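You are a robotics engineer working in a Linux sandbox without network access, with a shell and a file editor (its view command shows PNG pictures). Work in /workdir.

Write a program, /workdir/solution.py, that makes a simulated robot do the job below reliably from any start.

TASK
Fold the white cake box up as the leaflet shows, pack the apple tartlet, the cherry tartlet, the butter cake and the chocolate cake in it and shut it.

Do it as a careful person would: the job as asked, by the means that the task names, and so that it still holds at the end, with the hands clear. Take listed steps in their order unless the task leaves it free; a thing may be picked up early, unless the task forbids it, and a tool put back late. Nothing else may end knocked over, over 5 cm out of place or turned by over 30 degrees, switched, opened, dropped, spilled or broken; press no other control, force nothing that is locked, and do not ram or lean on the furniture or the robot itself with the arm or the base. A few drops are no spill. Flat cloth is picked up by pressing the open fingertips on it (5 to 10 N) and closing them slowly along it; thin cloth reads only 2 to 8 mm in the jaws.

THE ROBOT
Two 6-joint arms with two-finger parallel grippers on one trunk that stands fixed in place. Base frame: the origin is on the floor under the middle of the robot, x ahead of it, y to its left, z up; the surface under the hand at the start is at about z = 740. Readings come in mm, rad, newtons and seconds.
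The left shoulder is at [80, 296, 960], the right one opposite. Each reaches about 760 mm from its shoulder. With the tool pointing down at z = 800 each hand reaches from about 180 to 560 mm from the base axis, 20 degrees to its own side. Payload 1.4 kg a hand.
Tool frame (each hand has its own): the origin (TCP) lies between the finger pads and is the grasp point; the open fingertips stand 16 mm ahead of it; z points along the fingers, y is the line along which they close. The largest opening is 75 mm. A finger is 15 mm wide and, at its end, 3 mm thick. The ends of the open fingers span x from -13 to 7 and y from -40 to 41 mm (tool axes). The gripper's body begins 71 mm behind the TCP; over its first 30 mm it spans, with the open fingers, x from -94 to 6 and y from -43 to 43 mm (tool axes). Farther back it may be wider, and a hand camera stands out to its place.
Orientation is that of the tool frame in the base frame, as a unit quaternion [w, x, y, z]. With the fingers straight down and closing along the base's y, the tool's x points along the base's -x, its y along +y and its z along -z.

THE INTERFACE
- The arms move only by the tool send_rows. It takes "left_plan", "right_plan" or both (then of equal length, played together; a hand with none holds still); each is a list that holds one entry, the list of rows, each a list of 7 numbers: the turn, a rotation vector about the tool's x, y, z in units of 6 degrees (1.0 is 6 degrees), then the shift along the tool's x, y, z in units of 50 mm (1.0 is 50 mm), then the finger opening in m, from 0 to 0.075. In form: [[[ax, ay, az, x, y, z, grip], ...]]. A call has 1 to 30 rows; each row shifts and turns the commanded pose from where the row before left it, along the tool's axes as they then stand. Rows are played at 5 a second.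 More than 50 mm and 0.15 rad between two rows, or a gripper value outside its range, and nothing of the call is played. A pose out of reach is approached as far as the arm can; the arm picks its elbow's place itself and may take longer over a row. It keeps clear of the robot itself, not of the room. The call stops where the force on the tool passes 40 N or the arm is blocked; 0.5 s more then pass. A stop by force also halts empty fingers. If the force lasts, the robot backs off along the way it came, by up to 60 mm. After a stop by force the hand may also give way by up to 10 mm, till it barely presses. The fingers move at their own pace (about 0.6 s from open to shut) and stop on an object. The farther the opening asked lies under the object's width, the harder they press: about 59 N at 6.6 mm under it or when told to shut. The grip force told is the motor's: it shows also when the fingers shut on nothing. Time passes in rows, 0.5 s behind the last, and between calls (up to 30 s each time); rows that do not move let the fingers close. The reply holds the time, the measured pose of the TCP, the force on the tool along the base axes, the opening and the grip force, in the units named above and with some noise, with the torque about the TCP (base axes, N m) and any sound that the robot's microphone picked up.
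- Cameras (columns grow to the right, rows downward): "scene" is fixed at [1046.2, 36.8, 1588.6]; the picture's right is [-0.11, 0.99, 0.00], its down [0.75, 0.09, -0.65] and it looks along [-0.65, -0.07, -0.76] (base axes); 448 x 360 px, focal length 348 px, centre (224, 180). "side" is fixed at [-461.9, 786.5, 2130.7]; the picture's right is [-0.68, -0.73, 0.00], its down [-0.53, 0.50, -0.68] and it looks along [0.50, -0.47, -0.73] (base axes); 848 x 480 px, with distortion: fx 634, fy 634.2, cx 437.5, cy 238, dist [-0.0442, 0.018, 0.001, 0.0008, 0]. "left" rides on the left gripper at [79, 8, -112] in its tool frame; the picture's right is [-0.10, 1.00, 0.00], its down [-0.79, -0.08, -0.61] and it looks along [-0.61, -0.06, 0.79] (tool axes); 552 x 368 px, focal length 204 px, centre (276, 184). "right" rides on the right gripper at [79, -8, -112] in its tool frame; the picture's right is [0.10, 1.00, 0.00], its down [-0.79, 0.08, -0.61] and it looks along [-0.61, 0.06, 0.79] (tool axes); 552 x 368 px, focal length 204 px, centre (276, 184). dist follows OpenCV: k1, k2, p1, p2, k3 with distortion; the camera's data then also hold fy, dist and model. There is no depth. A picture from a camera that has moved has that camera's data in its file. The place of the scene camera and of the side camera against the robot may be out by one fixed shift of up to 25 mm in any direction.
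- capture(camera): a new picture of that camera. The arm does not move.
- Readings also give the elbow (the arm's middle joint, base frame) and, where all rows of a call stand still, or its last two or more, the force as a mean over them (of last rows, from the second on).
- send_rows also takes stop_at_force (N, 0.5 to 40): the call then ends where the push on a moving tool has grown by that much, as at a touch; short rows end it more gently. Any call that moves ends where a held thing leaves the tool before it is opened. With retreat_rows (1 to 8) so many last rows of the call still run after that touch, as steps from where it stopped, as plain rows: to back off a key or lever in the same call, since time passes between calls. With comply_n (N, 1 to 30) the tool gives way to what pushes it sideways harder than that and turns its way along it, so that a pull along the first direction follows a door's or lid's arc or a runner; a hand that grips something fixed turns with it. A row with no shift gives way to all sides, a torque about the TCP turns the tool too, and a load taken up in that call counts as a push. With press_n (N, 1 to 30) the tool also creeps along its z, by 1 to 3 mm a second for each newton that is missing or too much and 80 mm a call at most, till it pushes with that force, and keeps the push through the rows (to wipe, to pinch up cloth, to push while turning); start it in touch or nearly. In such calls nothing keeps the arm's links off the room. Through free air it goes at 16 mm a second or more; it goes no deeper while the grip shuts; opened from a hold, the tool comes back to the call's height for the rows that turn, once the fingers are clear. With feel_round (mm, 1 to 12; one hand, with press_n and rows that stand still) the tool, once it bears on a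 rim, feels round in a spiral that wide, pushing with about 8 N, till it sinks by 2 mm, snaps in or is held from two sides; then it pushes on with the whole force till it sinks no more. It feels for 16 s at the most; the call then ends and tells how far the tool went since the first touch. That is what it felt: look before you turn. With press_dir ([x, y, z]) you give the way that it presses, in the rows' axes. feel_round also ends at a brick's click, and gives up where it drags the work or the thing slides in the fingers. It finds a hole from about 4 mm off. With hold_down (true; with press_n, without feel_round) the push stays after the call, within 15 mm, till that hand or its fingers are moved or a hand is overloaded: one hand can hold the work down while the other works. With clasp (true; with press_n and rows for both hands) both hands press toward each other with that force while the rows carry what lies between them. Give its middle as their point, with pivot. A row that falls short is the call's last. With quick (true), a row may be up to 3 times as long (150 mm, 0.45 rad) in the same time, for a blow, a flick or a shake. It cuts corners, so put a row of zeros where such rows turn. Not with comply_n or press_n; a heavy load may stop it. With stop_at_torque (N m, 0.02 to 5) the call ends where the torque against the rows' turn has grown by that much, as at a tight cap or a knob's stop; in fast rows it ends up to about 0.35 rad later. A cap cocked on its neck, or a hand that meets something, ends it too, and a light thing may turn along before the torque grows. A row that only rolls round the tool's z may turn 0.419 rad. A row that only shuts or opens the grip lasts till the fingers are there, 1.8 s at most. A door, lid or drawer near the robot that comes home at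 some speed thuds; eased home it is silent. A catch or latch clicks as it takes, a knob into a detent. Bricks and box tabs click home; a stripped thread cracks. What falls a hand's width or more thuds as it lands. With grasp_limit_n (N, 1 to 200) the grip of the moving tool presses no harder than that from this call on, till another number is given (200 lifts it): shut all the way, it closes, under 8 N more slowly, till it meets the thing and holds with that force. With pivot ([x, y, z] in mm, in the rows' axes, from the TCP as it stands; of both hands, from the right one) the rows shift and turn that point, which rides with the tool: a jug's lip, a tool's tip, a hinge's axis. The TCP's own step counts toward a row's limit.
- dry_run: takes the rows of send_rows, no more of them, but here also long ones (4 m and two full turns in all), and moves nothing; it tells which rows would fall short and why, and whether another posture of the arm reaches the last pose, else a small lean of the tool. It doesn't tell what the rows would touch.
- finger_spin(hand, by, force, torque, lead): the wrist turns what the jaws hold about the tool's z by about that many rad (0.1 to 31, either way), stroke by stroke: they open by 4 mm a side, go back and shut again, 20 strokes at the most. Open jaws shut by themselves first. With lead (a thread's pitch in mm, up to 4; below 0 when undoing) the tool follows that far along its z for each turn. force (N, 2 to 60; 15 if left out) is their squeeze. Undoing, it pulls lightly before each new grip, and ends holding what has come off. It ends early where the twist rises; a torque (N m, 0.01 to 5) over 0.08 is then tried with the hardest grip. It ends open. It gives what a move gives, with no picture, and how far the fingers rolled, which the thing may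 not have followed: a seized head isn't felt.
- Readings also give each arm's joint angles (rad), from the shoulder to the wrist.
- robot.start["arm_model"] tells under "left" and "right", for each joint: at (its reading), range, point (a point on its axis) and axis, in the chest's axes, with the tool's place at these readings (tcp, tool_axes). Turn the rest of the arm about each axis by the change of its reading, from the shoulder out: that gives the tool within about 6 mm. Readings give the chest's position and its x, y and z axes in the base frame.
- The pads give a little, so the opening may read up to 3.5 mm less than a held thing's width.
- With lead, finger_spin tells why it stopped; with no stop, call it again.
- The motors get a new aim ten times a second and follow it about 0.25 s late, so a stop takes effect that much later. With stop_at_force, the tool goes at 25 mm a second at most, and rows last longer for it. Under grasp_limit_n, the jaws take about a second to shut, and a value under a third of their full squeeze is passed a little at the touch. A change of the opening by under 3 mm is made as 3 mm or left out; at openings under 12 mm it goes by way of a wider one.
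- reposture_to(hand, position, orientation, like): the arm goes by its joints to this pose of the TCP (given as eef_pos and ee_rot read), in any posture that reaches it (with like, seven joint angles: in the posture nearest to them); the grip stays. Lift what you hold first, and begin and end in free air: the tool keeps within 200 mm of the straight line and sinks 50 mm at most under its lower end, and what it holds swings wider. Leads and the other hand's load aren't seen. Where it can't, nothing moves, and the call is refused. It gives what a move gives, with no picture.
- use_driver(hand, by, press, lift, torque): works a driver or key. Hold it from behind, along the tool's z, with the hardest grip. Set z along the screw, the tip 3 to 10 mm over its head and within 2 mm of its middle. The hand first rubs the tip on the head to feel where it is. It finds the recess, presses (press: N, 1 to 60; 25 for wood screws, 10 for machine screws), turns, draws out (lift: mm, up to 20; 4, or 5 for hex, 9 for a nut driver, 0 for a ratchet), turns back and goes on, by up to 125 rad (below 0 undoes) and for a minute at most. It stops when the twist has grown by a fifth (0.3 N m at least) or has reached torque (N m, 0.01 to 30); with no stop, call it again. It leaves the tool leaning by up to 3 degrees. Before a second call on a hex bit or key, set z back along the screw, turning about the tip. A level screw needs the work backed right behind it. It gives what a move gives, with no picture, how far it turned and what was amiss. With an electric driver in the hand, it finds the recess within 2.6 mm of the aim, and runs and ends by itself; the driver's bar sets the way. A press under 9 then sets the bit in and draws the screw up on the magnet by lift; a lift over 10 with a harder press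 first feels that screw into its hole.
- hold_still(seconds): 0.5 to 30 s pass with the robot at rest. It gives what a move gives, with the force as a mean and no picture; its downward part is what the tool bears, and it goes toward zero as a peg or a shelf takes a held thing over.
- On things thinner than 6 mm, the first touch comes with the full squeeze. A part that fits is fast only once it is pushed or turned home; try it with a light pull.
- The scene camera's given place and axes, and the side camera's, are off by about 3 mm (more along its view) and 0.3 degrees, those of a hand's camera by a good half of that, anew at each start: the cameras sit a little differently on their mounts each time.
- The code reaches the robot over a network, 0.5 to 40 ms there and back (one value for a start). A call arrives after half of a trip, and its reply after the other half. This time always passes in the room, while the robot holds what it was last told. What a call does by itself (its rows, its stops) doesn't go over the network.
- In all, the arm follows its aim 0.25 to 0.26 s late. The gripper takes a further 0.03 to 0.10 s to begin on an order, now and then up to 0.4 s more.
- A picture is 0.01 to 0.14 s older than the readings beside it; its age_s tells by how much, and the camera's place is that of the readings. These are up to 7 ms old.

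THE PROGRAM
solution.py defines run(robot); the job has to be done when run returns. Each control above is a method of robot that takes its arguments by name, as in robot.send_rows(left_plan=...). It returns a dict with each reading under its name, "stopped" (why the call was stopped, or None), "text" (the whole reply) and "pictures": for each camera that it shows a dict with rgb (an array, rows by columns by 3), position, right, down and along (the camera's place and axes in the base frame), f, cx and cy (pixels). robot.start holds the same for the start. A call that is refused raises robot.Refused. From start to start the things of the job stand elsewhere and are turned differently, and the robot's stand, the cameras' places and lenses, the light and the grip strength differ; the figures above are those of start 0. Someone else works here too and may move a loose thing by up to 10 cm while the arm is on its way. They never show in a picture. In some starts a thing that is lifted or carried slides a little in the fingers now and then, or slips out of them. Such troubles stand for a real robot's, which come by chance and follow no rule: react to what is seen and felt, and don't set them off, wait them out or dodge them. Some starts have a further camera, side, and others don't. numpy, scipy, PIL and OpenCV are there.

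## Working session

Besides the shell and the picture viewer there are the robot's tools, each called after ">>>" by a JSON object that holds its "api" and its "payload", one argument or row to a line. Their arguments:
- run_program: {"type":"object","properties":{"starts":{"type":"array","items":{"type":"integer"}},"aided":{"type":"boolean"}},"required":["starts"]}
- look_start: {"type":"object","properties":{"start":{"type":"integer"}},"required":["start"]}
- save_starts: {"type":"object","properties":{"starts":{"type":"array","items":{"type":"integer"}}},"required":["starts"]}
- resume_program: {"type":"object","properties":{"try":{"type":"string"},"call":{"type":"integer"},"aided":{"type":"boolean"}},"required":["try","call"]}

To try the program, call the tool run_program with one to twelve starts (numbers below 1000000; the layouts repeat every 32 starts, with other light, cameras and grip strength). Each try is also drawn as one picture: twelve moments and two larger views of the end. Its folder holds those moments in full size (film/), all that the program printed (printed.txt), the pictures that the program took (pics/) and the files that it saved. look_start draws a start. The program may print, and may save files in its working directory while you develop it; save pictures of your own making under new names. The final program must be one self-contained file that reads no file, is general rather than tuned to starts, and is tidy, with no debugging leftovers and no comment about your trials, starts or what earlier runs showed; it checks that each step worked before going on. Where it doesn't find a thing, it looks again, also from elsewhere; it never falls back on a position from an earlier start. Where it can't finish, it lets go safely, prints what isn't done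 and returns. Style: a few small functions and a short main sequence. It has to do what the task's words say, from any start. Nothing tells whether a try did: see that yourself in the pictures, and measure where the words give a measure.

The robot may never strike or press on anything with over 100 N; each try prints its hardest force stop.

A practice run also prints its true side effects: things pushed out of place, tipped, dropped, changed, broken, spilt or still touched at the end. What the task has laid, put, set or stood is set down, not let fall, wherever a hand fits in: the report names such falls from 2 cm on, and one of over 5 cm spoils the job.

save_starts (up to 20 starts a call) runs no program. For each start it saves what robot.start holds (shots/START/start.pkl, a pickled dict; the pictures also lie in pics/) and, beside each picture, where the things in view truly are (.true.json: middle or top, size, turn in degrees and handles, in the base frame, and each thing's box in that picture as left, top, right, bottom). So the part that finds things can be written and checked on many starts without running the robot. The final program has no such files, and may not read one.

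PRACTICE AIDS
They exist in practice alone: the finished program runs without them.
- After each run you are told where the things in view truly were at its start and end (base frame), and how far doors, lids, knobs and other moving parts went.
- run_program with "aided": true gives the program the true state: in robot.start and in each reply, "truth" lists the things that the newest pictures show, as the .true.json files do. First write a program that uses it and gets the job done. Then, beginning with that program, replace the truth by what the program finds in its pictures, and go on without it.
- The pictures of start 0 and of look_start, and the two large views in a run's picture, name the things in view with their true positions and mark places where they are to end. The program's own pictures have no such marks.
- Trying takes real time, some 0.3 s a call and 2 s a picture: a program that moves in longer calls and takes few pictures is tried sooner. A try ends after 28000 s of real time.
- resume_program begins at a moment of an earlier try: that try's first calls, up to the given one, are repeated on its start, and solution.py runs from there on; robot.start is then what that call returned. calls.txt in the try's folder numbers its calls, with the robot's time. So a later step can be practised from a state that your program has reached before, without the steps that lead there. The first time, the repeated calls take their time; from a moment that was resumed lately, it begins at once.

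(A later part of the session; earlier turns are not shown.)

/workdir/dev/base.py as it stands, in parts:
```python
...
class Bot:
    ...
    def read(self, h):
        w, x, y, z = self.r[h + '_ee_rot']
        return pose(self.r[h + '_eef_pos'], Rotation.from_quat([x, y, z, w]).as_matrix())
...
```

```bash
cd /workdir && cat src/h_fold.py src/i_pack.py
```

```text
# For sides and wings: the points of the edge to take, where to hold for prying and for bending, and places that suit.
FLAPS = {'side': ([(134, y) for y in (0, 30, -30, 55, -55)], [(103, y) for y in (0, -35, 35)],
                  list(itertools.product((-15, -40), (0, -45, 45))), [(400, 0, -90)]),
         'wing': ([(121.5, y) for y in (190, 176, 210)], [(99, 190), (99, 165)],
                  list(itertools.product((-15, -45), (135, 170, 205))), [(345, 0, -90)])}


def rubbing(rig, panel, states, roll):
    """Ways for the inner face of one finger to take a point of a panel's edge along through the states."""
    hand, kind = panel.split()
    width, out = 45, np.cross(Z, PANELS[panel][2])
    frames = [panel_poses(np.eye(4), {**rig.angles, **angles})[panel] for angles in states]
    picks = np.unique(np.linspace(0, len(states) - 1, 2 + len(states) // 15).astype(int))
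    scenes = {k: rig.scene([panel] if roll > 10 else PANELS, **states[k]) for k in picks}
    finger = unit(Z + np.tan(np.radians(roll)) * out)
    along = np.array([F[:3, :3] @ out for F in frames])
    past = np.cross(finger, along) @ PANELS[panel][2]
    inward = -np.where(past[:, None] > 0, along, finger)
    for (cost, (x, y)), lean, flip in itertools.product(enumerate(FLAPS[kind][0]), (0, -15, 15, -30, 30, -42, 42), (1, -1)):
        R = facing(np.tan(np.radians(roll)) * Z - out, -Z, lean, flip)
        arc = np.array([apply(F, [SIGN[hand] * x, y, -SKIN]) for F in frames])
        first = min((arc[0, 2] - 5 * abs(R[2, 0])) / finger[2], 12)
        overlap = np.interp(np.maximum.accumulate(past), (0, 0.4), (first, 12 - 5 * abs(R[2, 0])))
        path = [tool_at(p, R, TIP - flip * width / 2 * Y) for p in arc + overlap[:, None] * inward]
        stations = [(pose(14 * out + 30 * Z) @ path[0], 0), (pose(14 * out) @ path[0], 0)] + [(path[k], k) for k in scenes]
        for arm in rig.arms:
            yield arm, abs(lean) / 4 + cost, [(rig.box @ T, width, scenes[k]) for T, k in stations], path, out, along


def engage(rig, option):
    """Bring the fingertip down beside the panel's edge, and against it."""
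    arm, _, stations, path, out, _ = option
    rig.travel(arm, *stations[0][:2])
    rig.look(arm)
    steer(rig, arm, [(pose(off * out + up * Z) @ path[0], -inward * out - down * Z) for off, up, inward, down in (
        (13, 18, 0, 0), (12, 9, 0, 0), (12, 4, 0, 0), (12, 1, 0, 0), (11, 0, 0, 1.5), (7, 0, 1, 2), (3, 0, 1.5, 2),
        (0, 0, 2.5, 3), (0, 0, 3.9, 3), (0, 0, 5.6, 3), (0, 0, 7, 3))]); peek(rig, 'edge', arm)


def pry(rig, panel):
    """Hold a panel down and tip the rest of the blank up by the opposite edge, so that the panel stays a little raised."""
    hand, kind = panel.split()
    s, (_, spots, _, wishes) = SIGN[hand], FLAPS[kind]
    states = [{'roll': -s * by, panel: by} for by in np.r_[0:6:0.75, 6:43:2]]
    option = held_down(rig, 'pry up the ' + panel, lambda: rubbing(rig, f'{OPPOSITE[hand]} {kind}', states, 8), [(s * x, y) for x, y in spots], 26, wishes)
    arm, _, _, path, out, along = option
    engage(rig, option)
    steer(rig, arm, list(zip(path, 1.2 * np.cross(PANELS[panel][2], -along) - 7 * along))); peek(rig, 'top', arm)
    down = path[:12:-1]
    steer(rig, arm, [(T, -press * out) for T, press in zip(down, np.linspace(6, 2, len(down)))]
          + [(pose(off * out + up * Z) @ path[12], NO_PUSH) for off, up in ((0, -2), (4, -2), (10, -2), (20, -2), (20, 10))])
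    let_go(rig); peek(rig, 'pried', arm)
    rig.angles[panel] = 7
    rig.confirm(arm, panel, RAISED, 5)


def bend(rig, panel, top=160, force=4.3):
    """Push a raised panel over with a fingertip, well past upright, and let its crease set there."""
    hand, kind = panel.split()
    (_, _, spots, wishes), now = FLAPS[kind], rig.angles[panel]
    bends = np.r_[np.arange(now, 40, 2.5), np.arange(top, max(40, now), -4)[::-1]]
    option = held_down(rig, 'bend the ' + panel, lambda: rubbing(rig, panel, [{panel: a} for a in bends], 25), [(SIGN[hand] * x, y) for x, y in spots], 26, wishes)
    arm, _, _, path, out, along = option
    engage(rig, option)
    normal = np.cross(PANELS[panel][2], along)
    ways = normal * np.interp(bends, (65, 90), (1, 1.33))[:, None] - along * np.interp(bends, (9, 65), (1.5, 0))[:, None]
    cuts = np.unique(np.r_[0, np.searchsorted(bends, (60, 90, 120, 140)), len(bends)])
    for part in [*map(slice, cuts, cuts[1:]), slice(-1, None), slice(-1, None)]:
        steer(rig, arm, list(zip(path[part], force * ways[part])))
        force += 0.6 * arm.lag(rig.box[:3, :3] @ normal[part][-1])
    peek(rig, f'bent {force:.1f}', arm)
    rig.wait(6)
    rest = KEEPS * top
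    back = np.flatnonzero(bends > rest - 8)[::-2]
    steer(rig, arm, [(path[k], force * ways[k] * max(0, bends[k] - rest) / (top - rest)) for k in back]
          + [(pose(off * out + up * Z) @ path[back[-1]], NO_PUSH) for off, up in ((6, 4), (12, 15), (15, 30), (15, 45))])
    let_go(rig); peek(rig, 'set', arm)
    rig.angles[panel] = rest
    rig.confirm(arm, panel, UPRIGHT, 8)


def tuck(rig, ear):
    """Pinch an ear and twist it in, well past square, and let its crease set there."""
    side, s = PANELS[ear][0], SIGN[ear.split()[0]]
    spots = list(itertools.product((0, -60 * s), (-150, -100, -45, 0, 45, 100, 150, 200)))
    now, leans = {**rig.angles, side: min(rig.angles[side], 86)}, [a + b for a in (-90, 90) for b in (0, -10, 10, -20, 20, -30, 30)]
    ways = lambda: ((arm, cost + (156 - top) / 2, *rest) for top in (156, 151) for ahead in (10, 30, 50)
                    for arm, cost, *rest in pinching(rig, ear, [(112, 102), (109, 115)], leans, sweep({**now, ear: now.get(ear, 0) + ahead}, {ear: top})))
    grasp = held_down(rig, 'fold the ' + ear, ways, spots, 14, [(390, 0, -90)])
    arm, first, top = grasp[0], grasp[5][0][ear], grasp[5][-1][ear]
    pinch(rig, grasp, {ear: 10, side: 2})
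    follow(rig, grasp, {ear: top}); peek(rig, 'bent', arm)
    rig.wait(6)
    follow(rig, grasp, {ear: max(KEEPS * top, first)})
    release(rig, arm, STRADDLE + max(0, first - KEEPS * top))
    let_go(rig); peek(rig, 'folded', arm)
    rig.angles[ear] = KEEPS * top
    rig.look(arm, (2, 1))


def tip_forward(rig, front):
    """Hold the front wall down and tip the box up by a side, so that the wall stays raised."""
    states = sweep(rig.angles, {'pitch': 46, front: 46})
    ways = lambda: (way for hand in SIGN for way in pinching(rig, hand + ' side', [(110, 20), (110, 45)], range(-40, 41, 10), states))
    grasp = held_down(rig, 'tip the box forward', ways, list(itertools.product((0, -45, 45), (-97, -106))), 24, [(420, 0, -90)])
    arm = grasp[0]
    pinch(rig, grasp, {grasp[3]: 3})
    follow(rig, grasp, {'pitch': 46, front: 46}, push=3 * Z); peek(rig, 'tipped', arm)
    rig.wait(4)
    follow(rig, grasp, {'pitch': 27, front: 27}, push=Z)
    let_go(rig)
    follow(rig, grasp, {'pitch': 0})
    release(rig, arm); peek(rig, 'down', arm)
    rig.angles[front] = 21
    rig.confirm(arm, front, 12, 6)


CHAIN = 'front', 'top', 'inner'


def rolling(rig, states, pushes):
    """Ways for the back of one finger to push the front wall up and the inner wall over, while the other opens to come down outside."""
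    frames = [panel_poses(np.eye(4), state)['inner'] for state in states]
    widths = [np.interp(state['top'], (15, 48), (12, 48)) for state in states]
    scenes = {k: rig.scene(('floor', *CHAIN), **states[k]) for k in np.linspace(0, len(states) - 1, 7).astype(int)}
    for x, lean, flip in itertools.product((0, 45, -45), (0, -15, 15, -30, 30), (1, -1)):
        R, path = facing(Y, -Z, lean, flip), []
        for F, state, width in zip(frames, states, widths):
            roll = turn(X, np.interp(state['front'], (45, 90), (6, 0)))
            finger = roll @ unit([0, 0.21, 1])
            inward = F[:3, 1] if np.cross(finger, F[:3, 1])[0] > 0 else -finger
            edge = apply(F, [x, -174.5 if x else -171.5, -SKIN])
            path.append(tool_at(edge + ((17 if x else 14) - 5 * abs(R[2, 0])) * inward, roll @ R, TIP + flip * (width / 2 + 2) * Y))
        home = tool_at([x, -70.5, 3.5 + 5 * abs(R[2, 0])], R)
        stations = [(pose([0, -14, up]) @ path[0], 0) for up in (35, 0)] + [(path[k], k) for k in scenes] + [(home, len(path) - 1)]
        for arm in rig.arms:
            yield arm, abs(lean) / 4, [(rig.box @ T, widths[k], scenes[k], rig.box[:3, :3] @ pushes[k]) for T, k in stations], path, home, widths


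def roll_over(rig, _):
    """Push the front wall up and the inner wall over the ears, squeeze the two together and press the tabs into their slots."""
    stops = (rig.angles['front'], 0, 0), (rig.angles['front'] + 18, 7, 6), (90, 7, 6), (90, 90, 10), (90, 90, 25)
    states = sweep(*(dict(zip(CHAIN, stop)) for stop in stops), step=3.5)
    frames = [panel_poses(np.eye(4), state)['inner'] for state in states]
    total = np.array([sum(state.values()) for state in states])
    forces = np.interp(total, (total[0], total[0] + 25, 103, 115, 190, 195), (0, 2.6, 2.2, 4.6, 5.4, 7))
    pushes = [force * F[:3, 2] - F[:3, 1] * np.interp(a, (55, 85), (-force, 0)) for force, F, a in zip(forces, frames, total)]
    spots = list(itertools.product((-30, -10, 10, 30), (20, 42)))
    arm, _, stations, path, home, widths = held_down(rig, 'roll the front wall over', lambda: rolling(rig, states, pushes), spots, 17, [(420, 0, -90)])
    rig.travel(arm, *stations[0][:2])
    rig.look(arm, free={'front': 5}); peek(rig, 'behind', arm)
    rows = [(pose([0, y, z]) @ path[0], NO_PUSH, 12) for y, z in ((-14, 24), (-14, 12), (-14, 0), (-10, 0), (-5, 0))]
    steer(rig, arm, rows + list(zip(path, pushes, widths))); peek(rig, 'rolled', arm)
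    top, rig.clicks = path[-1][2, 3] - home[2, 3], 0
    steer(rig, arm, [(pose([0, 13, top]) @ home, [0, 1, -8], 36)] * 2
          + [(pose([0, 13, up]) @ home, [0, 2, -9], 36) for up in np.linspace(top, 0, 12)] + [(pose(13 * Y) @ home, [0, 2, -3], 36)]); peek(rig, 'down', arm)
    steer(rig, arm, [(pose(max(w - 10, 0) / 2 * Y) @ home, [0, 2, -1], w) for w in (32, 28, 24, 20, 16, 12, 8, 4, 0, 0, 0)]); peek(rig, 'squeezed', arm)
    rig.angles.update(dict.fromkeys(CHAIN, 90))
    steer(rig, arm, [(pose(up * Z) @ home, NO_PUSH, 24) for up in (0, 0, 10, 25, 40, 55, 68)])
    rig.look(arm, (4, 2))
    top = pose([0, 1.5, 48]) @ home
    steer(rig, arm, [(pose(up * Z) @ top, NO_PUSH, 0) for up in (20, 20, 12, 6, 2)] + [(top, -force * Z, 0) for force in (3, 8, 14, 20, 26, 30)]); peek(rig, 'pressed', arm)
    rig.wait(3)
    steer(rig, arm, [(pose(up * Z) @ top, -force * Z) for up, force in ((0, 20), (0, 10), (0, 0), (15, 0), (30, 0))])
    let_go(rig); peek(rig, f'locked {rig.clicks}', arm)
    if not rig.clicks:
        raise Trouble('the tabs did not click home')


def braced(rig, holds, state):
    """The holds, checked also against where the other hand takes the box."""
    scene = rig.scene(DOUBLE, **state)
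    return [(arm, cost, stations + [(*stations[2][:2], scene)], *rest) for arm, cost, stations, *rest in holds]


def fold_flap(rig, flap):
    """One hand tips the box by its front wall so that the other can take the flap by one end, stand the lid up with it, and fold it."""
    tipped = {**rig.angles, 'pitch': 26}
    states = sweep(tipped, {'pitch': 0, 'back': 50}, {'back': 90}, {'back': 55}, {flap: 95})
    ways = lambda: (way for s in (1, -1) for way in pinching(rig, flap, [(-s * 56, 285)], s * np.arange(40, 111, 10), states, tipped, 60))
    holds = lambda _: braced(rig, pinching(rig, 'front', [(x, 95, 3.5) for x in (0, 55, -55)], range(-45, 46, 15), sweep(rig.angles, tipped)), {'back': 90, 'lid': 10})
    grasp, hold = arrange(rig, 'fold the flap', lambda least: best_pair(rig, ways(), holds, least), [(405, -20, -70)])
    arm = grasp[0]
    rig.make_room(arm)
    pinch(rig, hold, {})
    follow(rig, hold, {'pitch': 28}, push=-1.5 * Z); peek(rig, 'tipped', hold[0])
    carried(rig, hold); log('   carried', rig.place, rig.angles['pitch'])
    pinch(rig, grasp, None)
    follow(rig, grasp, {'pitch': 0, 'back': 50}, {'back': 92}, push=2, helper=hold); peek(rig, 'upright', arm)
    rig.wait(6)
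    follow(rig, grasp, {'back': 55}, helper=hold)
    follow(rig, grasp, {flap: 95}, push=-1.2); peek(rig, 'bent', arm)
    rig.wait(4)
    follow(rig, grasp, {flap: 55})
    release(rig, arm); peek(rig, 'free', arm)
    carried(rig, hold)
    release(rig, hold[0])
    rig.angles['back'] = 40
    survey(rig, ['back', flap])


BERTHS = [(-35, 31, 21), (35, 31, 21), (-35, -28, 21), (35, -28, 21)]
CAKE = np.array([(17 * np.cos(a), 17 * np.sin(a), -9) for a in np.radians(range(0, 360, 60))])


def packed(rig):
    """The tops of the cakes that are in the box, in its frame, and of the others."""
    inside = [np.all(np.abs(apply(inv(rig.box), top)[:2]) < (78, 62)) for top in rig.cakes]
    return [apply(inv(rig.box), top) for top in itertools.compress(rig.cakes, inside)], [top for top, skip in zip(rig.cakes, inside) if not skip]


def cake_blocks(tops):
    return [block(on_table(*top[:2], yaw), (-24, -14, 0), (24, 14, top[2] - TABLE)) for top in tops for yaw in (0, 60, 120)]


def gripping(arm, top, lean, width, scene):
    """Ways for the fingers to stand on either side of a cake, leaned that much about the line along which they close."""
    for yaw in range(-105, 106, 15):
        T = tool_at(top - (15 - lean / 12) * Z, arm.leaning(top, lean, yaw, yaw), TIP + (lean / 4.5 - 5) * X)
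        yield arm, abs(yaw) / 40, [(pose(up * Z) @ T, width, scene) for up in (TABLE + 78 - top[2], 25, 0)], top


def packing(rig, inside, outside, least):
    """For each cake outside: what stands round it, the way to take it, and the way to set it in the box with the same lean."""
    inside, scene, boards, plans = [apply(rig.box, top) for top in inside], rig.scene(['floor']), rig.low, []
    for k, top in enumerate(outside):
        rig.low, ways = cake_blocks(inside + outside[k + 1:]), []
        berths = [berth for berth in apply(rig.box, BERTHS) if all(np.linalg.norm((berth - other)[:2]) > 42 for other in inside)]
        for arm, lean in itertools.product(rig.arms, (0, 10, 20, 28, 35, 42)):
            for score, take in rig.ranked(gripping(arm, top, lean, 75, scene))[:1]:
                sets = ((arm, cost + n / 2, *rest) for n, berth in enumerate(berths) for _, cost, *rest in gripping(arm, berth, lean, 60, scene))
                ways += [(min(score, 12) + 2 * other - lean / 10, take, put) for other, put in rig.ranked(sets, least=least)[:1]]
        if ways:
            plans.append((rig.low, *max(ways, key=lambda way: way[0])[1:]))
            inside.append(plans[-1][2][3])
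    rig.low = boards
    return len(plans) == len(outside) and plans


def take(rig, option):
    """Come over a cake, look where it is till the hand is right above it, grip it lightly and lift it."""
    arm, _, ((above, *_), _, (T, *_)), top = option
    rig.make_room(rig.other(arm))
    rig.travel(arm, above, 75)
    shift, off = np.zeros(3), np.full(3, 9)
    for _ in range(3):
        if np.linalg.norm(off) > 6:
            rig.go(arm, pose(shift + 32 * Z) @ T, step=10)
            view = rig.snap(arm); note_cake(rig, view, top)
            off = min((seen - top - shift for seen, *_ in view.cakes(top, top[2])), key=np.linalg.norm, default=np.full(3, 99)); log('  cake off', off)
            if np.linalg.norm(off) > 25:
                raise Trouble('a cake is not where it was')
            shift += off
    T = pose(shift) @ T
    rig.move(arm, [pose(up * Z) @ T for up in (32, 26, 20, 14, 9, 5, 2, 0)]); peek(rig, 'round', arm)
    rig.move(arm, [T] * 3, 0, grasp_limit_n=3.5); peek(rig, 'gripped', arm)
    if not 40 < arm.width < 58:
        raise Trouble('missed a cake')
    arm.load, arm.source = np.c_[apply(inv(T), top + shift + CAKE), np.full(len(CAKE), 9)], T
    rig.go(arm, pose(shift) @ above, step=8); peek(rig, 'lifted', arm)


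def carry(rig, arm, T):
    """Take a cake straight across if that way is free."""
    way = arm.joints(np.array(line(arm.true(arm.aim), T, 20)))
    if rig.margin(arm, way, arm.width, rig.scene(), rig.body(rig.other(arm))).min() > 0:
        rig.go(arm, T, step=20)
    else:
        rig.travel(arm, T)


def set_down(rig, arm, T):
    rig.move(arm, [pose(up * Z) @ T for up in (54, 47, 40, 33, 26, 19, 12, 7, 3, 1, 0, -1)]); peek(rig, 'set', arm)
    arm.load = NO_LOAD
    rig.move(arm, [T] * 3 + line(T, pose(60 * Z) @ T, 8), 60, grasp_limit_n=200); peek(rig, 'left', arm)


def pack(rig, _):
    """Set each cake that is still outside on a free part of the box's floor, and count them again."""
    log('plan cakes', *rig.cakes)
    if len(rig.cakes) < 4:
        raise Trouble('not all four cakes are to be seen')
    inside, outside = packed(rig)
    plans, box = arrange(rig, 'pack the cakes', lambda least: packing(rig, inside, outside, least), [(405, -20, -70)]), rig.box
    for rig.low, grasp, (arm, _, stations, berth) in plans:
        log('plan pack', arm.name, grasp[3].round(), apply(inv(box), berth).round(), 'lean', np.degrees(np.arccos(-stations[0][0][2, 2])))
        take(rig, grasp)
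        carry(rig, arm, rig.box @ inv(box) @ stations[0][0])
        rig.look(arm); peek(rig, 'over', arm)
        set_down(rig, arm, rig.box @ inv(box) @ stations[-1][0]); log('   cakes', true_cakes(rig))
    survey(rig)
    rig.angles['cakes'] = len(packed(rig)[0])
```

```bash
cd /workdir && cat src/j_shut.py src/k_main.py dev/main.py tools/b2.sh tools/dry.py tools/maps.py; python3 tools/summ.py | head -40
```

```text
LID = 'back', 'lid', 'flap', 'right wing', 'left wing', 'right back ear', 'left back ear'
BEAK = turn(X, 45) @ np.c_[Y, X, -Z]


def cupping(state, lean, flip):
    """The open hand with one fingertip on the lid and, once that is well over, the other behind the back wall: pose, opening, lever."""
    F = panel_poses(np.eye(4), state)['lid']
    lever, angle = np.interp(state['back'] + state['lid'], (95, 140), (118, 58)), np.radians(max(state['lid'], 55))
    span = 58 * np.sin(angle) + 2, 58 * np.cos(angle) + 15
    R = turn(X, -np.degrees(np.arctan2(span[1], span[0]))) @ facing(Y, -Z, lean, flip)
    width = np.hypot(*span) + np.interp(state['lid'], (45, 55), (5, 0))
    return tool_at(apply(F, [0, 120.7 + lever, -SKIN - 5 * abs(R[2, 0])]), R, TIP - flip * width / 2 * Y), width, lever


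def shutting(rig, states):
    """Ways to bring the lid over."""
    scenes = {k: rig.scene(LID, **states[k]) for k in np.linspace(0, len(states) - 1, 8).astype(int)}
    for arm, lean, flip in itertools.product(rig.arms, (0, -12, 12, -24, 24), (1, -1)):
        stations = [(*cupping(states[k], lean, flip)[:2], scenes[k]) for k in scenes]
        stations = [(pose([0, 30, up]) @ stations[0][0], *stations[0][1:]) for up in (45, 0)] + stations
        yield arm, abs(lean) / 3, [(rig.box @ T, *rest) for T, *rest in stations], (lean, flip)


def poking(state, rest):
    """The shut fingers, set steeper than they rest, with their foremost corner against the flap."""
    F = panel_poses(np.eye(4), state)['flap']
    return tool_at(apply(F, [0, 259 + 30, -SKIN]), rest[:3, :3] @ turn(Y, -20), [6, 0, 16])


def tucking(rig, lids, flaps):
    """Ways for the shut fingers to lie on the front wall while the lid comes over, and then to push the flap in."""
    scenes = [rig.scene(DOUBLE, **state) for state in lids[::5]]
    for arm, swivel in itertools.product(rig.arms, (0, 10, -10, 20, -20)):
        T = tool_at([0, -70.5, 48], turn(Z, swivel) @ BEAK, [-10, 0, 10])
        stations = [(pose([0, -20, 40]) @ T, scenes[0])] + [(pose(6 * Z) @ T, scene) for scene in scenes]
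        stations += [(poking(state, T), rig.scene(('lid', 'flap', *DOUBLE), **state)) for state in flaps[::5]]
        yield arm, abs(swivel) / 4, [(rig.box @ T, 0, scene) for T, scene in stations], T


def bring_over(rig, arm, style, lids):
    """Push the back wall up and the lid over, with as much force as the fingertip turns out to need."""
    first, width, _ = cupping(lids[0], *style)
    steer(rig, arm, [(pose([0, y, z]) @ first, NO_PUSH, width) for y, z in ((30, 30), (30, 15), (30, 0), (20, 0), (10, 0))])
    more = 0
    for part in [*np.array_split(lids, 4), lids[-1:]]:
        rows = []
        for state in part:
            T, width, lever = cupping(state, *style)
            normal = panel_poses(np.eye(4), state)['lid'][:3, 2]
            moment = 180 * min(1, 0.2 + (state['back'] + state['lid'] - lids[0]['back'] - lids[0]['lid']) / 40)
            rows.append((T, (moment / (lever + 47 * (state['back'] < 90)) + more) * normal, width))
        steer(rig, arm, rows)
        more += 0.6 * arm.lag(rig.box[:3, :3] @ normal)
    rig.angles = lids[-1]; peek(rig, f'over {more:.1f}', arm)


def feed_in(rig, arm, style, helper, rest, flaps, down):
    """One hand pushes the flap in while the other lowers the lid, till the flap is behind the front wall."""
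    first, B, more = poking(flaps[0], rest), rig.box[:3, :3], np.zeros(3)
    rig.travel(helper, rig.box @ pose([0, -10, 25]) @ first)
    steer(rig, helper, [(pose([0, -by, 2.5 * by]) @ first, NO_PUSH) for by in (7, 4, 2)]); peek(rig, 'touch', helper)
    for part in [*np.array_split(flaps, 4), flaps[-1:], *np.array_split(down, 4)]:
        rows = {arm: [], helper: []}
        for state in part:
            frames = panel_poses(np.eye(4), state)
            poke = 0.093 * (state['flap'] - flaps[0]['flap']) * frames['flap'][:3, 2] + more
            T, width, _ = cupping({**state, 'back': 90, 'lid': state['back'] + state['lid'] - 92}, *style)
            push = 2 * frames['lid'][:3, 2]
            push[1] = min(push[1], -0.7 * poke[1])
            rows[arm].append((rig.box @ T, width, B @ push))
            rows[helper].append((rig.box @ poking(state, rest), 0, B @ poke))
        rig.together({hand: tuple(zip(*rows[hand])) for hand in rows})
        more += [0, *(0.5 * helper.lag(B @ way) for way in (Y, Z))]; peek(rig, 'flap', helper)
    (T, width, _), fade = cupping({'back': 90, 'lid': 79}, *style), (0.6, 0.3, 0, 0, 0, 0)
    rig.together({arm: ([rig.box @ T] * 6, width, [B @ [0, -1 - 3 * part, -4] for part in fade]),
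                  helper: ([rig.box @ pose([0, -y, 2]) @ poking(down[-1], rest) for y in (0, 2, 5, 12, 20, 30)], 0, np.outer(fade, B @ poke))}); peek(rig, 'out', helper)


def shut(rig, _):
    """Bring the lid over while the box is held by its front wall, feed the flap in and press the lid home."""
    lids = sweep({'lid': 0, **rig.angles}, {'back': 90, 'lid': max(8, rig.angles.get('lid', 0))}, {'lid': 57}, step=4)
    flaps = sweep(lids[-1], {'back': 85, 'lid': 64, 'flap': 103}, step=4)
    down = sweep(flaps[-1], {'lid': 81, 'flap': 102}, step=2)
    plan = lambda least: best_pair(rig, shutting(rig, lids + down), lambda _: tucking(rig, lids, flaps + down), least)
    (arm, _, stations, style), (helper, _, posts, rest) = arrange(rig, 'shut the lid', plan, [(390, 0, 0)])
    rig.make_room(arm)
    rig.travel(helper, *posts[0][:2])
    rig.look(helper)
    steer(rig, helper, [(pose(up * Z) @ rest, NO_PUSH) for up in (30, 20, 12, 6, 2)] + [(rest, -force * Z) for force in (2, 5, 8, 10)]); peek(rig, 'holding', helper)
    rig.travel(arm, *stations[0][:2])
    bring_over(rig, arm, style, lids)
    steer(rig, helper, [(rest, -5 * Z)] + [(pose([0, y, z]) @ rest, NO_PUSH) for y, z in ((0, 0), (0, 5), (-15, 8), (-30, 8), (-45, 8))])
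    feed_in(rig, arm, style, helper, rest, [lids[-1], *flaps[1:]], down)
    T = pose([0, 16, 2]) @ rest
    rig.go(helper, rig.box @ pose([0, -45, 45]) @ T)
    steer(rig, helper, [(pose([0, y, z]) @ T, -force * Z) for y, z, force in (
        (-20, 45, 0), (0, 45, 0), (0, 35, 0), (0, 26, 1), (0, 18, 3), (0, 10, 4), (0, 4, 5), (0, 0, 7), (0, 0, 12))]); peek(rig, 'home', helper)
    rig.go(arm, backed(arm.true(arm.aim), 50), 75)
    rig.wait(8)
    steer(rig, helper, [(pose(z * Z) @ T, -force * Z) for z, force in ((0, 8), (0, 4), (0, 0), (5, 0), (15, 0), (30, 0), (50, 0))]); peek(rig, 'shut', helper)
    rig.angles.update(back=88, lid=93, flap=86)
    survey(rig, ['lid', 'back'])


RAISED, UPRIGHT = 5.5, 76
SIDES, WINGS = ([f'{hand} {kind}' for hand in SIGN] for kind in ('side', 'wing'))
# The steps in the leaflet's order: what to do, to which part, and how far that part has got when it is done.
STEPS = [*((pry, side, RAISED) for side in SIDES), *((bend, side, UPRIGHT) for side in SIDES),
         *((tuck, f'{hand} {end} ear', UPRIGHT) for hand in SIGN for end in ('front', 'back')),
         (tip_forward, 'front', 12), (roll_over, 'inner', 85),
         *((pry, wing, RAISED) for wing in WINGS), *((bend, wing, UPRIGHT) for wing in WINGS),
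         (fold_flap, 'flap', 35), (pack, 'cakes', 4), (shut, 'lid', 85)]
LOOSE = {'inner': CHAIN, 'flap': LID[:3], 'cakes': (), 'lid': LID[:3]}


def withdraw(rig):
    """Let go of everything without harm; a cake goes back where it came from."""
    for arm in sorted(rig.arms, key=lambda arm: arm is rig.holder):
        with contextlib.suppress(Trouble):
            if len(arm.load):
                carry(rig, arm, pose(54 * Z) @ arm.source)
                set_down(rig, arm, arm.source)
            elif arm.true()[2, 3] < TABLE + 170:
                release(rig, arm, min(75, arm.width + 24), grasp_limit_n=200)
    rig.holder, rig.angles = None, {name: a for name, a in rig.angles.items() if name not in MOVES}


def run(robot):
    rig, tries, loose = Rig(robot), collections.Counter(), ()
    work(rig, tries, loose)


def work(rig, tries, loose):
    left = lambda: [step for step in STEPS if rig.angles.get(step[1], 0) < step[2]]
    while left() and tries[left()[0]] < 5:
        action, part, _ = step = left()[0]
        try:
            if loose is not None:
                survey(rig, loose)
                loose = None
                continue
            tries[step] += 1; log('STEP', action.__name__, part, rig.reply['t'] if 't' in rig.reply else ''); save(rig, f'{sum(tries.values()):02d}')
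            action(rig, part)
        except Trouble as trouble:
            log('TROUBLE', trouble)
            tries[step] += loose is not None
            loose = LOOSE.get(part, [part])
            withdraw(rig)
    with contextlib.suppress(Trouble):
        rig.clear()
    for action, part, _ in left():
        print('Not done:', action.__name__.replace('_', ' '), part)
def run(robot):
    work(Rig(Count(robot)), collections.Counter(), ())
#!/bin/bash
cd /workdir; cat src/[a-k]_*.py src/dbg.py "$@" > solution.py; python3 -c "import solution"
"""Run solution.run without physics: python3 tools/dry.py [-v] [-see] layouts...   (-see: with drawn pictures and the real vision code)"""
import sys, time, pickle, json, glob, os, io, contextlib
os.environ['OMP_NUM_THREADS'] = os.environ['OPENBLAS_NUM_THREADS'] = '1'
sys.path.insert(0, '/workdir')
import numpy as np, cv2, solution as S
cv2.setNumThreads(0)
from multiprocessing import Pool
CHARTS = pickle.load(open('/workdir/shots/charts.pkl', 'rb'))
V, SEE = '-v' in sys.argv, '-see' in sys.argv
NAMES = 'apple tartlet', 'cherry tartlet', 'butter cake', 'chocolate cake'
class Fake:
    Refused = Exception
    def __init__(self, n):
        self.n, self.start = n, pickle.load(open(f'/workdir/shots/{n}/start.pkl', 'rb'))
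        self.start['truth'] = [t for f in glob.glob(f'/workdir/shots/{n}/pics/*.true.json') for t in json.load(open(f))['things']]
        th = {t['name']: t for t in self.start['truth']}; b = th['white cake box']
        self.place = np.array([*b['centre'][:2], b['yaw']]); self.cakes = [np.array(th[k]['centre']) for k in NAMES]
        self.t = 0; self.pics = 0; self.held = None
    def hold_still(self, seconds): self.t += seconds; return {}
    def hear(self, *a): pass
    def capture(self, camera):
        rig = Fake.rig; self.pics += 1
        arm = {a.name: a for a in rig.arms}.get(camera, rig.arms[0]); p = dict(self.start['pictures'][arm.name])
        mount = S.inv(S.Arm(self.start, arm.name).read) @ S.View(p).pose; C = arm.read @ mount
        p.update(position=C[:3, 3], right=C[:3, 0], down=C[:3, 1], along=C[:3, 2])
        v = S.View(p); v.pose = arm.true() @ mount; img = np.zeros_like(p['rgb']); img[:] = 105, 130, 165
        for b in CHARTS[self.n % 32][2]:
            T = S.inv(np.r_[b[:, :4], [[0, 0, 0, 1]]]); img[S.draw(v.shape, [[v.pixels(S.apply(T, (b[:, 4] - 4) * [[1, 1, -.5], [1, -1, -.5], [-1, -1, -.5], [-1, 1, -.5]]))]]) > 0] = 190, 130, 70
        img[v.silhouette(rig.box if rig.table is not None else S.on_table(*self.place), rig.angles) > 0] = 190
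        for c in self.cakes:
            a = np.linspace(0, 6.28, 30); P = np.vstack([c + np.c_[25.5 * np.cos(a), 25.5 * np.sin(a), 0 * a + z] for z in (-9, 9)])
            if S.apply(S.inv(v.pose), P)[:, 2].min() > 30: cv2.fillPoly(img, [cv2.convexHull(np.int32(v.pixels(P) * 8))], (110, 45, 20), shift=3)
        p['rgb'] = img
        return {'pictures': {camera: p}}
def play(self, plans, **o):
    r = getattr(self.robot, 'r', self.robot); Fake.rig = self
    for arm, steps in plans.items():
        for q, g, p in steps:
            assert arm.slack(q) > -3, ('out of reach', arm.name, np.degrees(q))
            arm.aim = arm.q = q; arm.grip = g; arm.width = max(g, 2.2)
            if o.get('grasp_limit_n', 99) < 9 and g < 30 and not r.held:
                d = [np.linalg.norm(c - arm.true()[:3, 3]) for c in r.cakes]
                if min(d) < 20: r.held = arm, int(np.argmin(d)), S.apply(S.inv(arm.true()), r.cakes[int(np.argmin(d))])
            if r.held and r.held[0] is arm:
                r.cakes[r.held[1]] = S.apply(arm.true(), r.held[2]); arm.width = max(g, 50)
                if g > 52: r.held = None
        arm.read = arm.chain(arm.q)
    r.t += 0.2 * len(steps) + 0.5; self.reply = {}; self.clicks += 2
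    return True
S.Rig.play = play
S.Rig.hear = lambda *a: None
real_chart = S.chart
def chart(rig, views):
    if SEE: real_chart(rig, views)
    r = getattr(rig.robot, 'r', rig.robot); rig.table, tall, rig.low = CHARTS[r.n % 32]
    rig.tall = [b for b in tall if S.room(np.array([[350, 0, 800, 0]]), [b]) < 480]
S.chart = chart
if not SEE:
    class Blind: fitted = True
    S.Rig.look = lambda *a, **k: Blind
    S.Rig.confirm = lambda rig, arm, panel, *a: rig.angles.update({panel: {7: 9}.get(rig.angles[panel], min(rig.angles[panel], 87 if 'side' in panel else 96))})
    def survey(rig, *a):
        r = getattr(rig.robot, 'r', rig.robot); r.t += 25; r.pics += 4
        if rig.table is None: rig.place = r.place
        Fake.rig = rig; rig.reply = {}; rig.clear()
        chart(rig, []); rig.cakes = [c + 9 * S.Z for c in r.cakes]
    S.survey = survey
    def snap(rig, arm):
        r = getattr(rig.robot, 'r', rig.robot)
        class V: cakes = staticmethod(lambda *a: [(c + 9 * S.Z, 1, 1) for c in r.cakes])
        return V
    S.Rig.snap = snap
S.peek = S.cheat = S.save = S.record = S.note_views = S.note_cake = S.true_cakes = lambda *a, **k: None
def one(n):
    out = []
    S.log = lambda *a: out.append(' '.join(str(round(float(v))) if isinstance(v, (float, np.floating)) else str(v) for v in a) + f' @{time.time() - t:.0f}') if str(a[0]).startswith(('plan', 'TROUBLE')) else None
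    def withdraw(rig): raise S.Trouble(out[-1][8:] + ' after ' + ' '.join(([o for o in out if o.startswith('plan')] or ['-'])[-1].split('(')[0].split()[1:]) + f' at {rig.place.round()}')
    S.withdraw = withdraw
    r = Fake(n); t = time.time(); os.chdir('/tmp'); text = io.StringIO()
    try:
        with contextlib.redirect_stdout(text): S.run(r)
        end = text.getvalue().strip().replace('\n', ' / ') or 'ok'
    except S.Trouble as e: end = 'TROUBLE ' + str(e)
    return f'{n}: {end} sim {r.t:.0f}s cpu {time.time() - t:.0f}s moves {sum(o.startswith("plan move [") for o in out)}' + (''.join('\n    ' + o for o in out) if V else '')
if __name__ == '__main__':
    ns = [int(a) for a in sys.argv[1:] if a[0] != '-'] or range(32)
    if '-p' in sys.argv:
        import cProfile, pstats, signal
        def stop(*a): raise S.Trouble('time')
        signal.signal(signal.SIGALRM, stop); signal.alarm(150)
        cProfile.run('print(one(ns[0]))', '/tmp/prof'); pstats.Stats('/tmp/prof').sort_stats('cumtime').print_stats(38); sys.exit()
    with Pool(2) as p:
        for line in p.imap(one, ns): print(line, flush=True)
"""python3 tools/maps.py [-y=a,b,c] [-w=from,to,step] [-l=least] step[:part]...  feasibility over places"""
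import sys, os, pickle
os.environ['OMP_NUM_THREADS'] = os.environ['OPENBLAS_NUM_THREADS'] = '1'
sys.path.insert(0, '/workdir')
import numpy as np, solution as S
from multiprocessing import Pool
opt = {a[1]: [int(v) for v in a[3:].split(',')] for a in sys.argv[1:] if a[0] == '-'}
YS, YAWS, LEAST, XS = opt.get('y', [-100, -50, 0, 50, 100]), range(*opt.get('w', [-180, 180, 15])), opt.get('l', [2])[0], range(*opt.get('x', [300, 541, 30]))
REST = {'pry': 9, 'bend': 87, 'tuck': 91, 'tip_forward': 21, 'roll_over': 90, 'fold_flap': 54, 'pack': 4}
class Got(Exception): pass
def setup(name):
    class R: start = pickle.load(open('/workdir/shots/20/start.pkl', 'rb'))
    rig = S.Rig(R); act, _, part = name.partition(':'); S.log = lambda *a: None
    rig.cakes = [np.array([x, y, 766.]) for x, y in ((400, 300), (450, 380), (400, -280), (350, -350))]
    for action, p, _ in S.STEPS:
        if action.__name__ == act and p.startswith(part.replace('_', ' ')): break
        rig.angles[p] = 96 if 'wing' in p and action is S.bend else REST[action.__name__]
        if action is S.roll_over: rig.angles.update(front=90, top=90)
        if action is S.fold_flap: rig.angles.update(back=40)
    def arrange(rig, what, plan, wishes): raise Got(plan)
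    S.arrange = arrange
    try: action(rig, p)
    except Got as g: return rig, g.args[0]
def row(args):
    name, yaw = args; rig, plan = setup(name); out = []
    for y in YS:
        s = ''
        for x in XS:
            rig.place = np.array([x, y, yaw], float)
            s += ' ' if S.clearance(rig, rig.angles) < 0 or min(S.apply(T, S.RIMS[n][0])[:, 0].min() for n, T in S.panel_poses(rig.box, rig.angles).items()) < 130 else (lambda f: '.' if not f else '#' if len(f[0]) < 4 else f[0][0].name[0].upper() if f[0][1] + f[1][1] < 6 else f[0][0].name[0])(plan(LEAST))
        out.append(s)
    return f'{yaw:5d} ' + '|'.join(out)
if __name__ == '__main__':
    with Pool(2) as p:
        cols = [[n.ljust(6 + len(YS) * (len(XS) + 1) - 1)] + p.map(row, [(n, w) for w in YAWS]) for n in sys.argv[1:] if n[0] != '-']
    print('x', list(XS), 'y', YS)
    for r in zip(*cols): print('   '.join(r))
0 4 box [377.0, 157.0, 741.0] [173.0, 148.0] -110.0 in [146.0, 111.0] cb ([380.0, -149.0], -168.0) tb ([403.0, 375.0], 62.0) [[441, 354], [365, 395], [371, -107], [389, -191]] 960.0 [1.0, 0.0, 0.0]
1 4 box [429.0, -17.0, 741.0] [173.0, 148.0] -68.0 in [146.0, 111.0] cb None tb ([357.0, 302.0], 4.0) [[360, 259], [354, 345], [531, -291], [531, -377]] 959.9 [1.0, 0.0, 0.0]
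2 4 box [473.0, 197.0, 741.0] [173.0, 148.0] -70.0 in [146.0, 111.0] cb ([563.0, -205.0], 40.0) tb ([467.0, 478.0], -161.0) [[453, 519], [481, 438], [591, -238], [536, -172]] 960.1 [1.0, 0.0, 0.0]
3 4 box [408.0, -87.0, 741.0] [173.0, 148.0] -67.0 in [146.0, 111.0] cb None tb ([352.0, 255.0], 154.0) [[370, 294], [333, 216], [507, -286], [554, -359]] 959.9 [1.0, 0.0, 0.0]
4 4 box [468.0, 69.0, 741.0] [173.0, 148.0] 95.0 in [146.0, 111.0] cb ([318.0, -299.0], 154.0) tb None [[266, 327], [351, 339], [337, -260], [299, -338]] 959.9 [1.0, 0.0, 0.0]
5 4 box [402.0, 20.0, 741.0] [173.0, 148.0] -111.0 in [146.0, 111.0] cb ([365.0, -271.0], 98.0) tb ([467.0, 314.0], -11.0) [[459, 272], [475, 356], [408, -265], [323, -277]] 959.9 [1.0, 0.0, 0.0]
6 4 box [405.0, -21.0, 741.0] [173.0, 148.0] -102.0 in [146.0, 111.0] cb None tb None [[394, 322], [429, 401], [332, -402], [416, -385]] 960.1 [1.0, 0.0, 0.0]
7 4 box [457.0, -94.0, 741.0] [173.0, 148.0] -99.0 in [146.0, 111.0] cb ([410.0, -300.0], 106.0) tb ([376.0, 210.0], -53.0) [[342, 184], [410, 236], [451, -289], [368, -312]] 960.0 [1.0, 0.0, 0.0]
8 4 box [335.0, -4.0, 741.0] [173.0, 148.0] -86.0 in [146.0, 111.0] cb None tb ([301.0, 349.0], 116.0) [[340, 368], [262, 331], [554, -258], [469, -272]] 959.9 [1.0, 0.0, 0.0]
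9 4 box [408.0, -30.0, 741.0] [173.0, 148.0] -46.0 in [146.0, 111.0] cb ([362.0, -314.0], 118.0) tb ([283.0, 298.0], -10.0) [[275, 255], [290, 340], [400, -293], [324, -334]] 959.9 [1.0, 0.0, 0.0]
10 4 box [391.0, 61.0, 741.0] [173.0, 148.0] -112.0 in [146.0, 111.0] cb None tb ([359.0, 348.0], -79.0) [[317, 340], [401, 357], [327, -239], [385, -303]] 960.1 [1.0, 0.0, 0.0]
11 4 box [449.0, 70.0, 741.0] [173.0, 148.0] -97.0 in [146.0, 111.0] cb ([437.0, -242.0], 26.0) tb ([498.0, 300.0], -61.0) [[460, 279], [536, 320], [456, -280], [418, -203]] 960.0 [1.0, 0.0, 0.0]
12 4 box [447.0, -102.0, 741.0] [173.0, 148.0] -57.0 in [146.0, 111.0] cb ([375.0, -416.0], -96.0) tb ([403.0, 185.0], 64.0) [[442, 166], [365, 204], [332, -412], [418, -421]] 959.9 [1.0, 0.0, 0.0]
13 4 box [464.0, 5.0, 741.0] [173.0, 148.0] -60.0 in [146.0, 111.0] cb ([536.0, -260.0], -5.0) tb ([461.0, 367.0], 68.0) [[501, 350], [421, 383], [532, -303], [540, -217]] 959.9 [1.0, 0.0, 0.0]
14 4 box [416.0, 178.0, 741.0] [173.0, 148.0] -73.0 in [146.0, 111.0] cb ([426.0, -164.0], -15.0) tb ([366.0, 414.0], 62.0) [[404, 394], [328, 434], [415, -206], [437, -123]] 959.9 [1.0, 0.0, 0.0]
15 4 box [325.0, 109.0, 741.0] [173.0, 148.0] -98.0 in [146.0, 111.0] cb ([355.0, -137.0], -91.0) tb ([409.0, 419.0], 160.0) [[424, 459], [394, 379], [312, -136], [398, -138]] 959.9 [1.0, 0.0, 0.0]
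16 4 box [411.0, -59.0, 741.0] [173.0, 148.0] -57.0 in [146.0, 111.0] cb None tb ([350.0, 287.0], -151.0) [[329, 325], [371, 250], [403, -383], [317, -388]] 960.1 [1.0, 0.0, 0.0]
17 4 box [395.0, 28.0, 741.0] [173.0, 148.0] -55.0 in [146.0, 111.0] cb ([405.0, -295.0], 42.0) tb ([289.0, 308.0], 40.0) [[317, 274], [262, 341], [434, -327], [377, -262]] 960.2 [1.0, 0.0, 0.0]
18 4 box [338.0, 122.0, 741.0] [173.0, 148.0] -99.0 in [146.0, 111.0] cb ([362.0, -191.0], 165.0) tb ([327.0, 394.0], -167.0) [[317, 435], [337, 352], [373, -150], [351, -233]] 960.0 [1.0, 0.0, 0.0]
19 4 box [383.0, -23.0, 741.0] [173.0, 148.0] -105.0 in [146.0, 111.0] cb ([361.0, -321.0], 14.0) tb None [[405, 346], [461, 281], [371, -363], [350, -279]] 960.0 [1.0, 0.0, 0.0]
20 4 box [403.0, 38.0, 741.0] [173.0, 148.0] -104.0 in [146.0, 111.0] cb None tb ([359.0, 334.0], 1.0) [[360, 291], [359, 377], [294, -331], [380, -324]] 959.9 [1.0, 0.0, 0.0]
21 4 box [520.0, 147.0, 741.0] [173.0, 148.0] 79.0 in [146.0, 111.0] cb ([453.0, -298.0], -20.0) tb None [[630, 418], [547, 439], [438, -338], [468, -258]] 960.0 [1.0, 0.0, 0.0]
22 4 box [386.0, 13.0, 741.0] [173.0, 148.0] 69.0 in [146.0, 111.0] cb ([326.0, -302.0], -149.0) tb None [[351, 392], [339, 307], [303, -265], [348, -339]] 960.0 [1.0, 0.0, 0.0]
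23 4 box [490.0, 160.0, 741.0] [173.0, 148.0] -43.0 in [146.0, 111.0] cb ([476.0, -275.0], 122.0) tb ([459.0, 438.0], -39.0) [[432, 404], [486, 471], [512, -252], [439, -298]] 960.1 [1.0, 0.0, 0.0]
24 4 box [408.0, 129.0, 741.0] [173.0, 148.0] -92.0 in [146.0, 111.0] cb None tb ([409.0, 354.0], 114.0) [[448, 372], [369, 337], [425, -272], [349, -232]] 960.2 [1.0, 0.0, 0.0]
25 4 box [401.0, 128.0, 741.0] [173.0, 148.0] -123.0 in [146.0, 111.0] cb ([457.0, -189.0], 72.0) tb None [[551, 314], [535, 399], [498, -202], [416, -175]] 960.2 [1.0, 0.0, 0.0]
26 4 box [358.0, 48.0, 741.0] [173.0, 148.0] 161.0 in [146.0, 111.0] cb None tb ([368.0, 401.0], -156.0) [[350, 440], [386, 361], [530, -313], [446, -332]] 960.0 [1.0, 0.0, 0.0]
27 4 box [346.0, -85.0, 741.0] [173.0, 148.0] -90.0 in [146.0, 111.0] cb ([327.0, -308.0], -99.0) tb ([318.0, 194.0], 99.0) [[360, 201], [275, 187], [285, -301], [370, -314]] 959.9 [1.0, 0.0, 0.0]
28 4 box [449.0, 65.0, 741.0] [173.0, 148.0] -108.0 in [146.0, 111.0] cb None tb ([539.0, 430.0], -86.0) [[496, 427], [581, 434], [556, -252], [552, -338]] 960.1 [1.0, 0.0, 0.0]
29 4 box [465.0, -44.0, 741.0] [173.0, 148.0] -114.0 in [146.0, 111.0] cb ([370.0, -390.0], -69.0) tb ([360.0, 190.0], 83.0) [[402, 185], [317, 195], [330, -405], [410, -374]] 960.0 [1.0, 0.0, 0.0]
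30 4 box [414.0, 112.0, 741.0] [173.0, 148.0] -81.0 in [146.0, 111.0] cb ([448.0, -140.0], -28.0) tb ([412.0, 398.0], 135.0) [[442, 429], [382, 368], [428, -178], [468, -102]] 959.9 [1.0, 0.0, 0.0]
31 4 box [359.0, 65.0, 741.0] [173.0, 148.0] -88.0 in [146.0, 111.0] cb ([387.0, -228.0], -77.0) tb None [[528, 269], [446, 297], [345, -238], [429, -218]] 960.1 [1.0, 0.0, 0.0]
['apple tartlet', 'butter cake', 'cake board', 'cherry tartlet', 'chocolate cake', 'tartlet board', 'white cake box', 'white cake box back wall', 'white cake box front wall', 'white cake box inner wall', 'white cake box inside', 'white cake box left back ear', 'white cake box left front ear', 'white cake box left lid wing', 'white cake box left side', 'white cake box lid', 'white cake box lid flap', 'white cake box right back ear', 'white cake box right front ear', 'white cake box right lid wing', 'white cake box right side', 'white cake box wall top']
```

```bash
cd /workdir && python3 - <<'E'
import re
p='src/h_fold.py'; s=open(p).read()
s=s.replace("[(110, 20), (110, 45)], range(-40, 41, 10), states))","[(110, 20), (110, 45), (110, 58)], range(-50, 51, 10), states))")
s=s.replace("list(itertools.product((0, -45, 45), (-97, -106))), 24, [(420, 0, -90)])","list(itertools.product((0, -35, 35, -68, 68), (-108,))), 20, [(480, 0, -70), (400, 0, -25)])")
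s=s.replace("(0, 45, -45), (0, -15, 15, -30, 30), (1, -1)","(0, 45, -45), (0, -15, 15, -30, 30, -40, 40), (1, -1)")
s=s.replace("spots = list(itertools.product((-30, -10, 10, 30), (20, 42)))","spots = list(itertools.product((-40, -20, 0, 20, 40), (20, 42)))")
s=s.replace("spots, 17, [(420, 0, -90)])","spots, 17, [(430, 0, -65), (400, 0, -25)])")
open(p,'w').write(s)
E
tools/b2.sh dev/main.py && time python3 tools/maps.py -y=-60,0,60 -w=-105,16,15 -l=3 tip_forward roll_over tuck:right_front tuck:right_back; cat tools/pair.py
```

```text
x [300, 330, 360, 390, 420, 450, 480, 510, 540] y [-60, 0, 60]
tip_forward                           roll_over                             tuck:right_front                      tuck:right_back                    
 -105  ....RLLL| .....LLL| .....LLL    -105  ........| ........| ........    -105  ..RRRrRR| ..lrRRRR| ..RRRRRR    -105  R.RRRR..| R.RRRRR.| RRRRRR..
  -90  .....RRR| .....RRR| .....LLL     -90 .........|.........|.........     -90  ..rRr.rr| ..rRRrrr| .RRRRrrr     -90  R.......| RRR.....| RRR.....
  -75  .....RRR| .....RRR| ....LRRR     -75  ........| ........| ........     -75  ..rrrr..| .rrrrrr.| .rrrrrr.     -75  ........| ........| ........
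  -60  ...LLRRR| ...lLRRl| ...llRRl     -60  ........| ........| ........     -60  ........| .rr.....| rrr.....     -60  ........| ........| ........
  -45  ..LLRlll| ..lLlllL| ..LlllLL     -45  ..rRr...| ..rrR...| ........     -45  ........| ........| ........     -45  ........| L.......| .lll....
  -30 .LLLLLLLL|.LL.LlLLL|..LlllllL     -30 ..RRRR...|..RRRR...|..RRRRR..     -30 ..RRRRR..|.........|.........     -30 LLl......|LLLll....|LLLlll...
  -15 .LllllLL.|.LLLLLLLL|.LLLLLLLL     -15 RR.RRRR..|.RR.RRRr.|RRRRRRRr.     -15 RRRRRRR..|RRRRRR...|..RR.....     -15 LLL......|LLLLL....|LLLLLL...
    0 ..LLLL...|.LlLLLL..|lllLLLLLL       0 .....RRRR|..RRRR...|RRR.R....       0 RRRRRR...|RRRRR....|RRR......       0 LLL......|LLLLL....|LLLLLL...
   15  ........| l.L..L..| LLLLLL..      15  ........| ........| ......rR      15  RRRRR...| RRRR....| RR......      15  .LL.....| LLLLL...| LLLLLL..
"""python3 tools/pair.py step x,y,yaw ...: why a pair is hard"""
import sys; sys.path.insert(0, '/workdir/tools')
from maps import *
from solution import *
rig, plan = setup(sys.argv[1])
def spy(rig, options, holds, least):
    options = list(options); print(' alone:'); whynot(rig, options, n=3)
    best = []
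    for score, o in rig.ranked(options, least=-5)[:16]:
        hs = [h for h in holds(o) if h[0] is not o[0]]; own = rig.swept(o)
        if not best: print(' holds:'); whynot(rig, hs, n=2)
        for other, h in rig.ranked(hs, least=-5):
            b, s = rig.swept(h); parts = np.array([score + o[1], other + h[1], apart(b, own[0]) - 15, apart(s, own[1]) - 18, room(s, STAND) - 18])
            best.append((parts.min(), o[0].name, o[1], h[1], parts, h[3][:3, 3] if isinstance(h[3], np.ndarray) else '', h[2][1][0][:3, 2], o[2][1][0][:3, 2]))
    print(' pairs (own, hold, apart, sent apart, sent stand):')
    for b in sorted(best, key=lambda b: -b[0])[:4]: print('  ', b[1], round(b[2], 1), round(b[3], 1), *b[4:])
S.best_pair = spy
for a in sys.argv[2:]:
    if a[0] != '-': rig.place = np.array(eval(a), float); print(a); plan(0)
real	1m55.516s
user	3m26.683s
sys	0m4.873s
```

```bash
cd /workdir && python3 tools/pair.py roll_over 430,0,-65 450,0,-90 450,-30,-75 2>&1 | cut -c1-200
```

```text
430,0,-65
 alone:
right 3.8 {}
left 3.8 {}
right 0.0 {'stand': (17, 1)}
 holds:
left 0.0 {'body-box': (20, 1)}
left 1.0 {}
 pairs (own, hold, apart, sent apart, sent stand):
   right 7.5 1.0 [15.9  6.8  1.4  0.7 48.9] [14.8 43.5 18.4] [ 0.1 -0.3 -0.9] [-0.1  0.5 -0.9]
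   right 7.5 1.8 [15.9 -0.2 -0.5 -3.2 48.9] [-48.3  20.7  19.5] [ 0.2 -0.5 -0.8] [-0.1  0.5 -0.9]
   right 7.5 1.8 [15.9 -0.2 -7.  -4.9 48.9] [-48.3  42.7  19.5] [ 0.2 -0.5 -0.8] [-0.1  0.5 -0.9]
   right 7.5 0.0 [15.9 -1.5 -1.3 -8.8 48.9] [-19.7  43.   19. ] [ 0.  0. -1.] [-0.1  0.5 -0.9]
450,0,-90
 alone:
left 10.0 {'stand': (13, 1), 'body-box': (17, 9)}
right 10.0 {'stand': (13, 1), 'body-box': (17, 9)}
left 7.5 {'stand': (12, 0)}
 holds:
right 1.0 {}
right 1.0 {'J7': (20, 0)}
 pairs (own, hold, apart, sent apart, sent stand):
   left 10.0 1.0 [ 12.9  -1.5 -21.2 -26.5  48.9] [ 4.7 22.3 18.7] [-0.1  0.3 -0.9] [ 0.1 -0.6 -0.8]
   right 10.0 1.0 [ 12.9  -0.9 -21.2 -26.5  48.9] [-4.7 22.3 18.7] [-0.1 -0.3 -0.9] [ 0.1  0.6 -0.8]
   left 10.0 1.8 [ 12.9  -1.9 -26.7 -22.2  48.9] [28.2 43.9 19.3] [-0.2  0.6 -0.8] [ 0.1 -0.6 -0.8]
   right 10.0 1.8 [ 12.9  -1.9 -26.7 -22.2  48.9] [-28.2  43.9  19.3] [-0.2 -0.6 -0.8] [ 0.1  0.6 -0.8]
450,-30,-75
 alone:
left 3.8 {}
right 7.5 {'stand': (20, 1)}
left 0.0 {'J7': (19, 5)}
 holds:
right 1.0 {}
right 1.0 {}
 pairs (own, hold, apart, sent apart, sent stand):
   right 7.5 1.8 [19.7  3.4 -4.6 -4.5 48.9] [-48.4  19.5  19.5] [ 0.2 -0.5 -0.8] [-0.   0.5 -0.9]
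   right 7.5 1.0 [19.7 16.3 -6.  -3.3 48.9] [14.7 42.7 18.4] [ 0.1 -0.3 -0.9] [-0.   0.5 -0.9]
   right 7.5 1.0 [19.7  3.9 -5.6 -8.7 48.9] [-4.2 39.6 19.5] [ 0.3 -0.2 -0.9] [-0.   0.5 -0.9]
   right 7.5 1.0 [ 19.7  11.3  -8.6 -14.   48.9] [14.7 20.7 18.4] [ 0.1 -0.3 -0.9] [-0.   0.5 -0.9]
```

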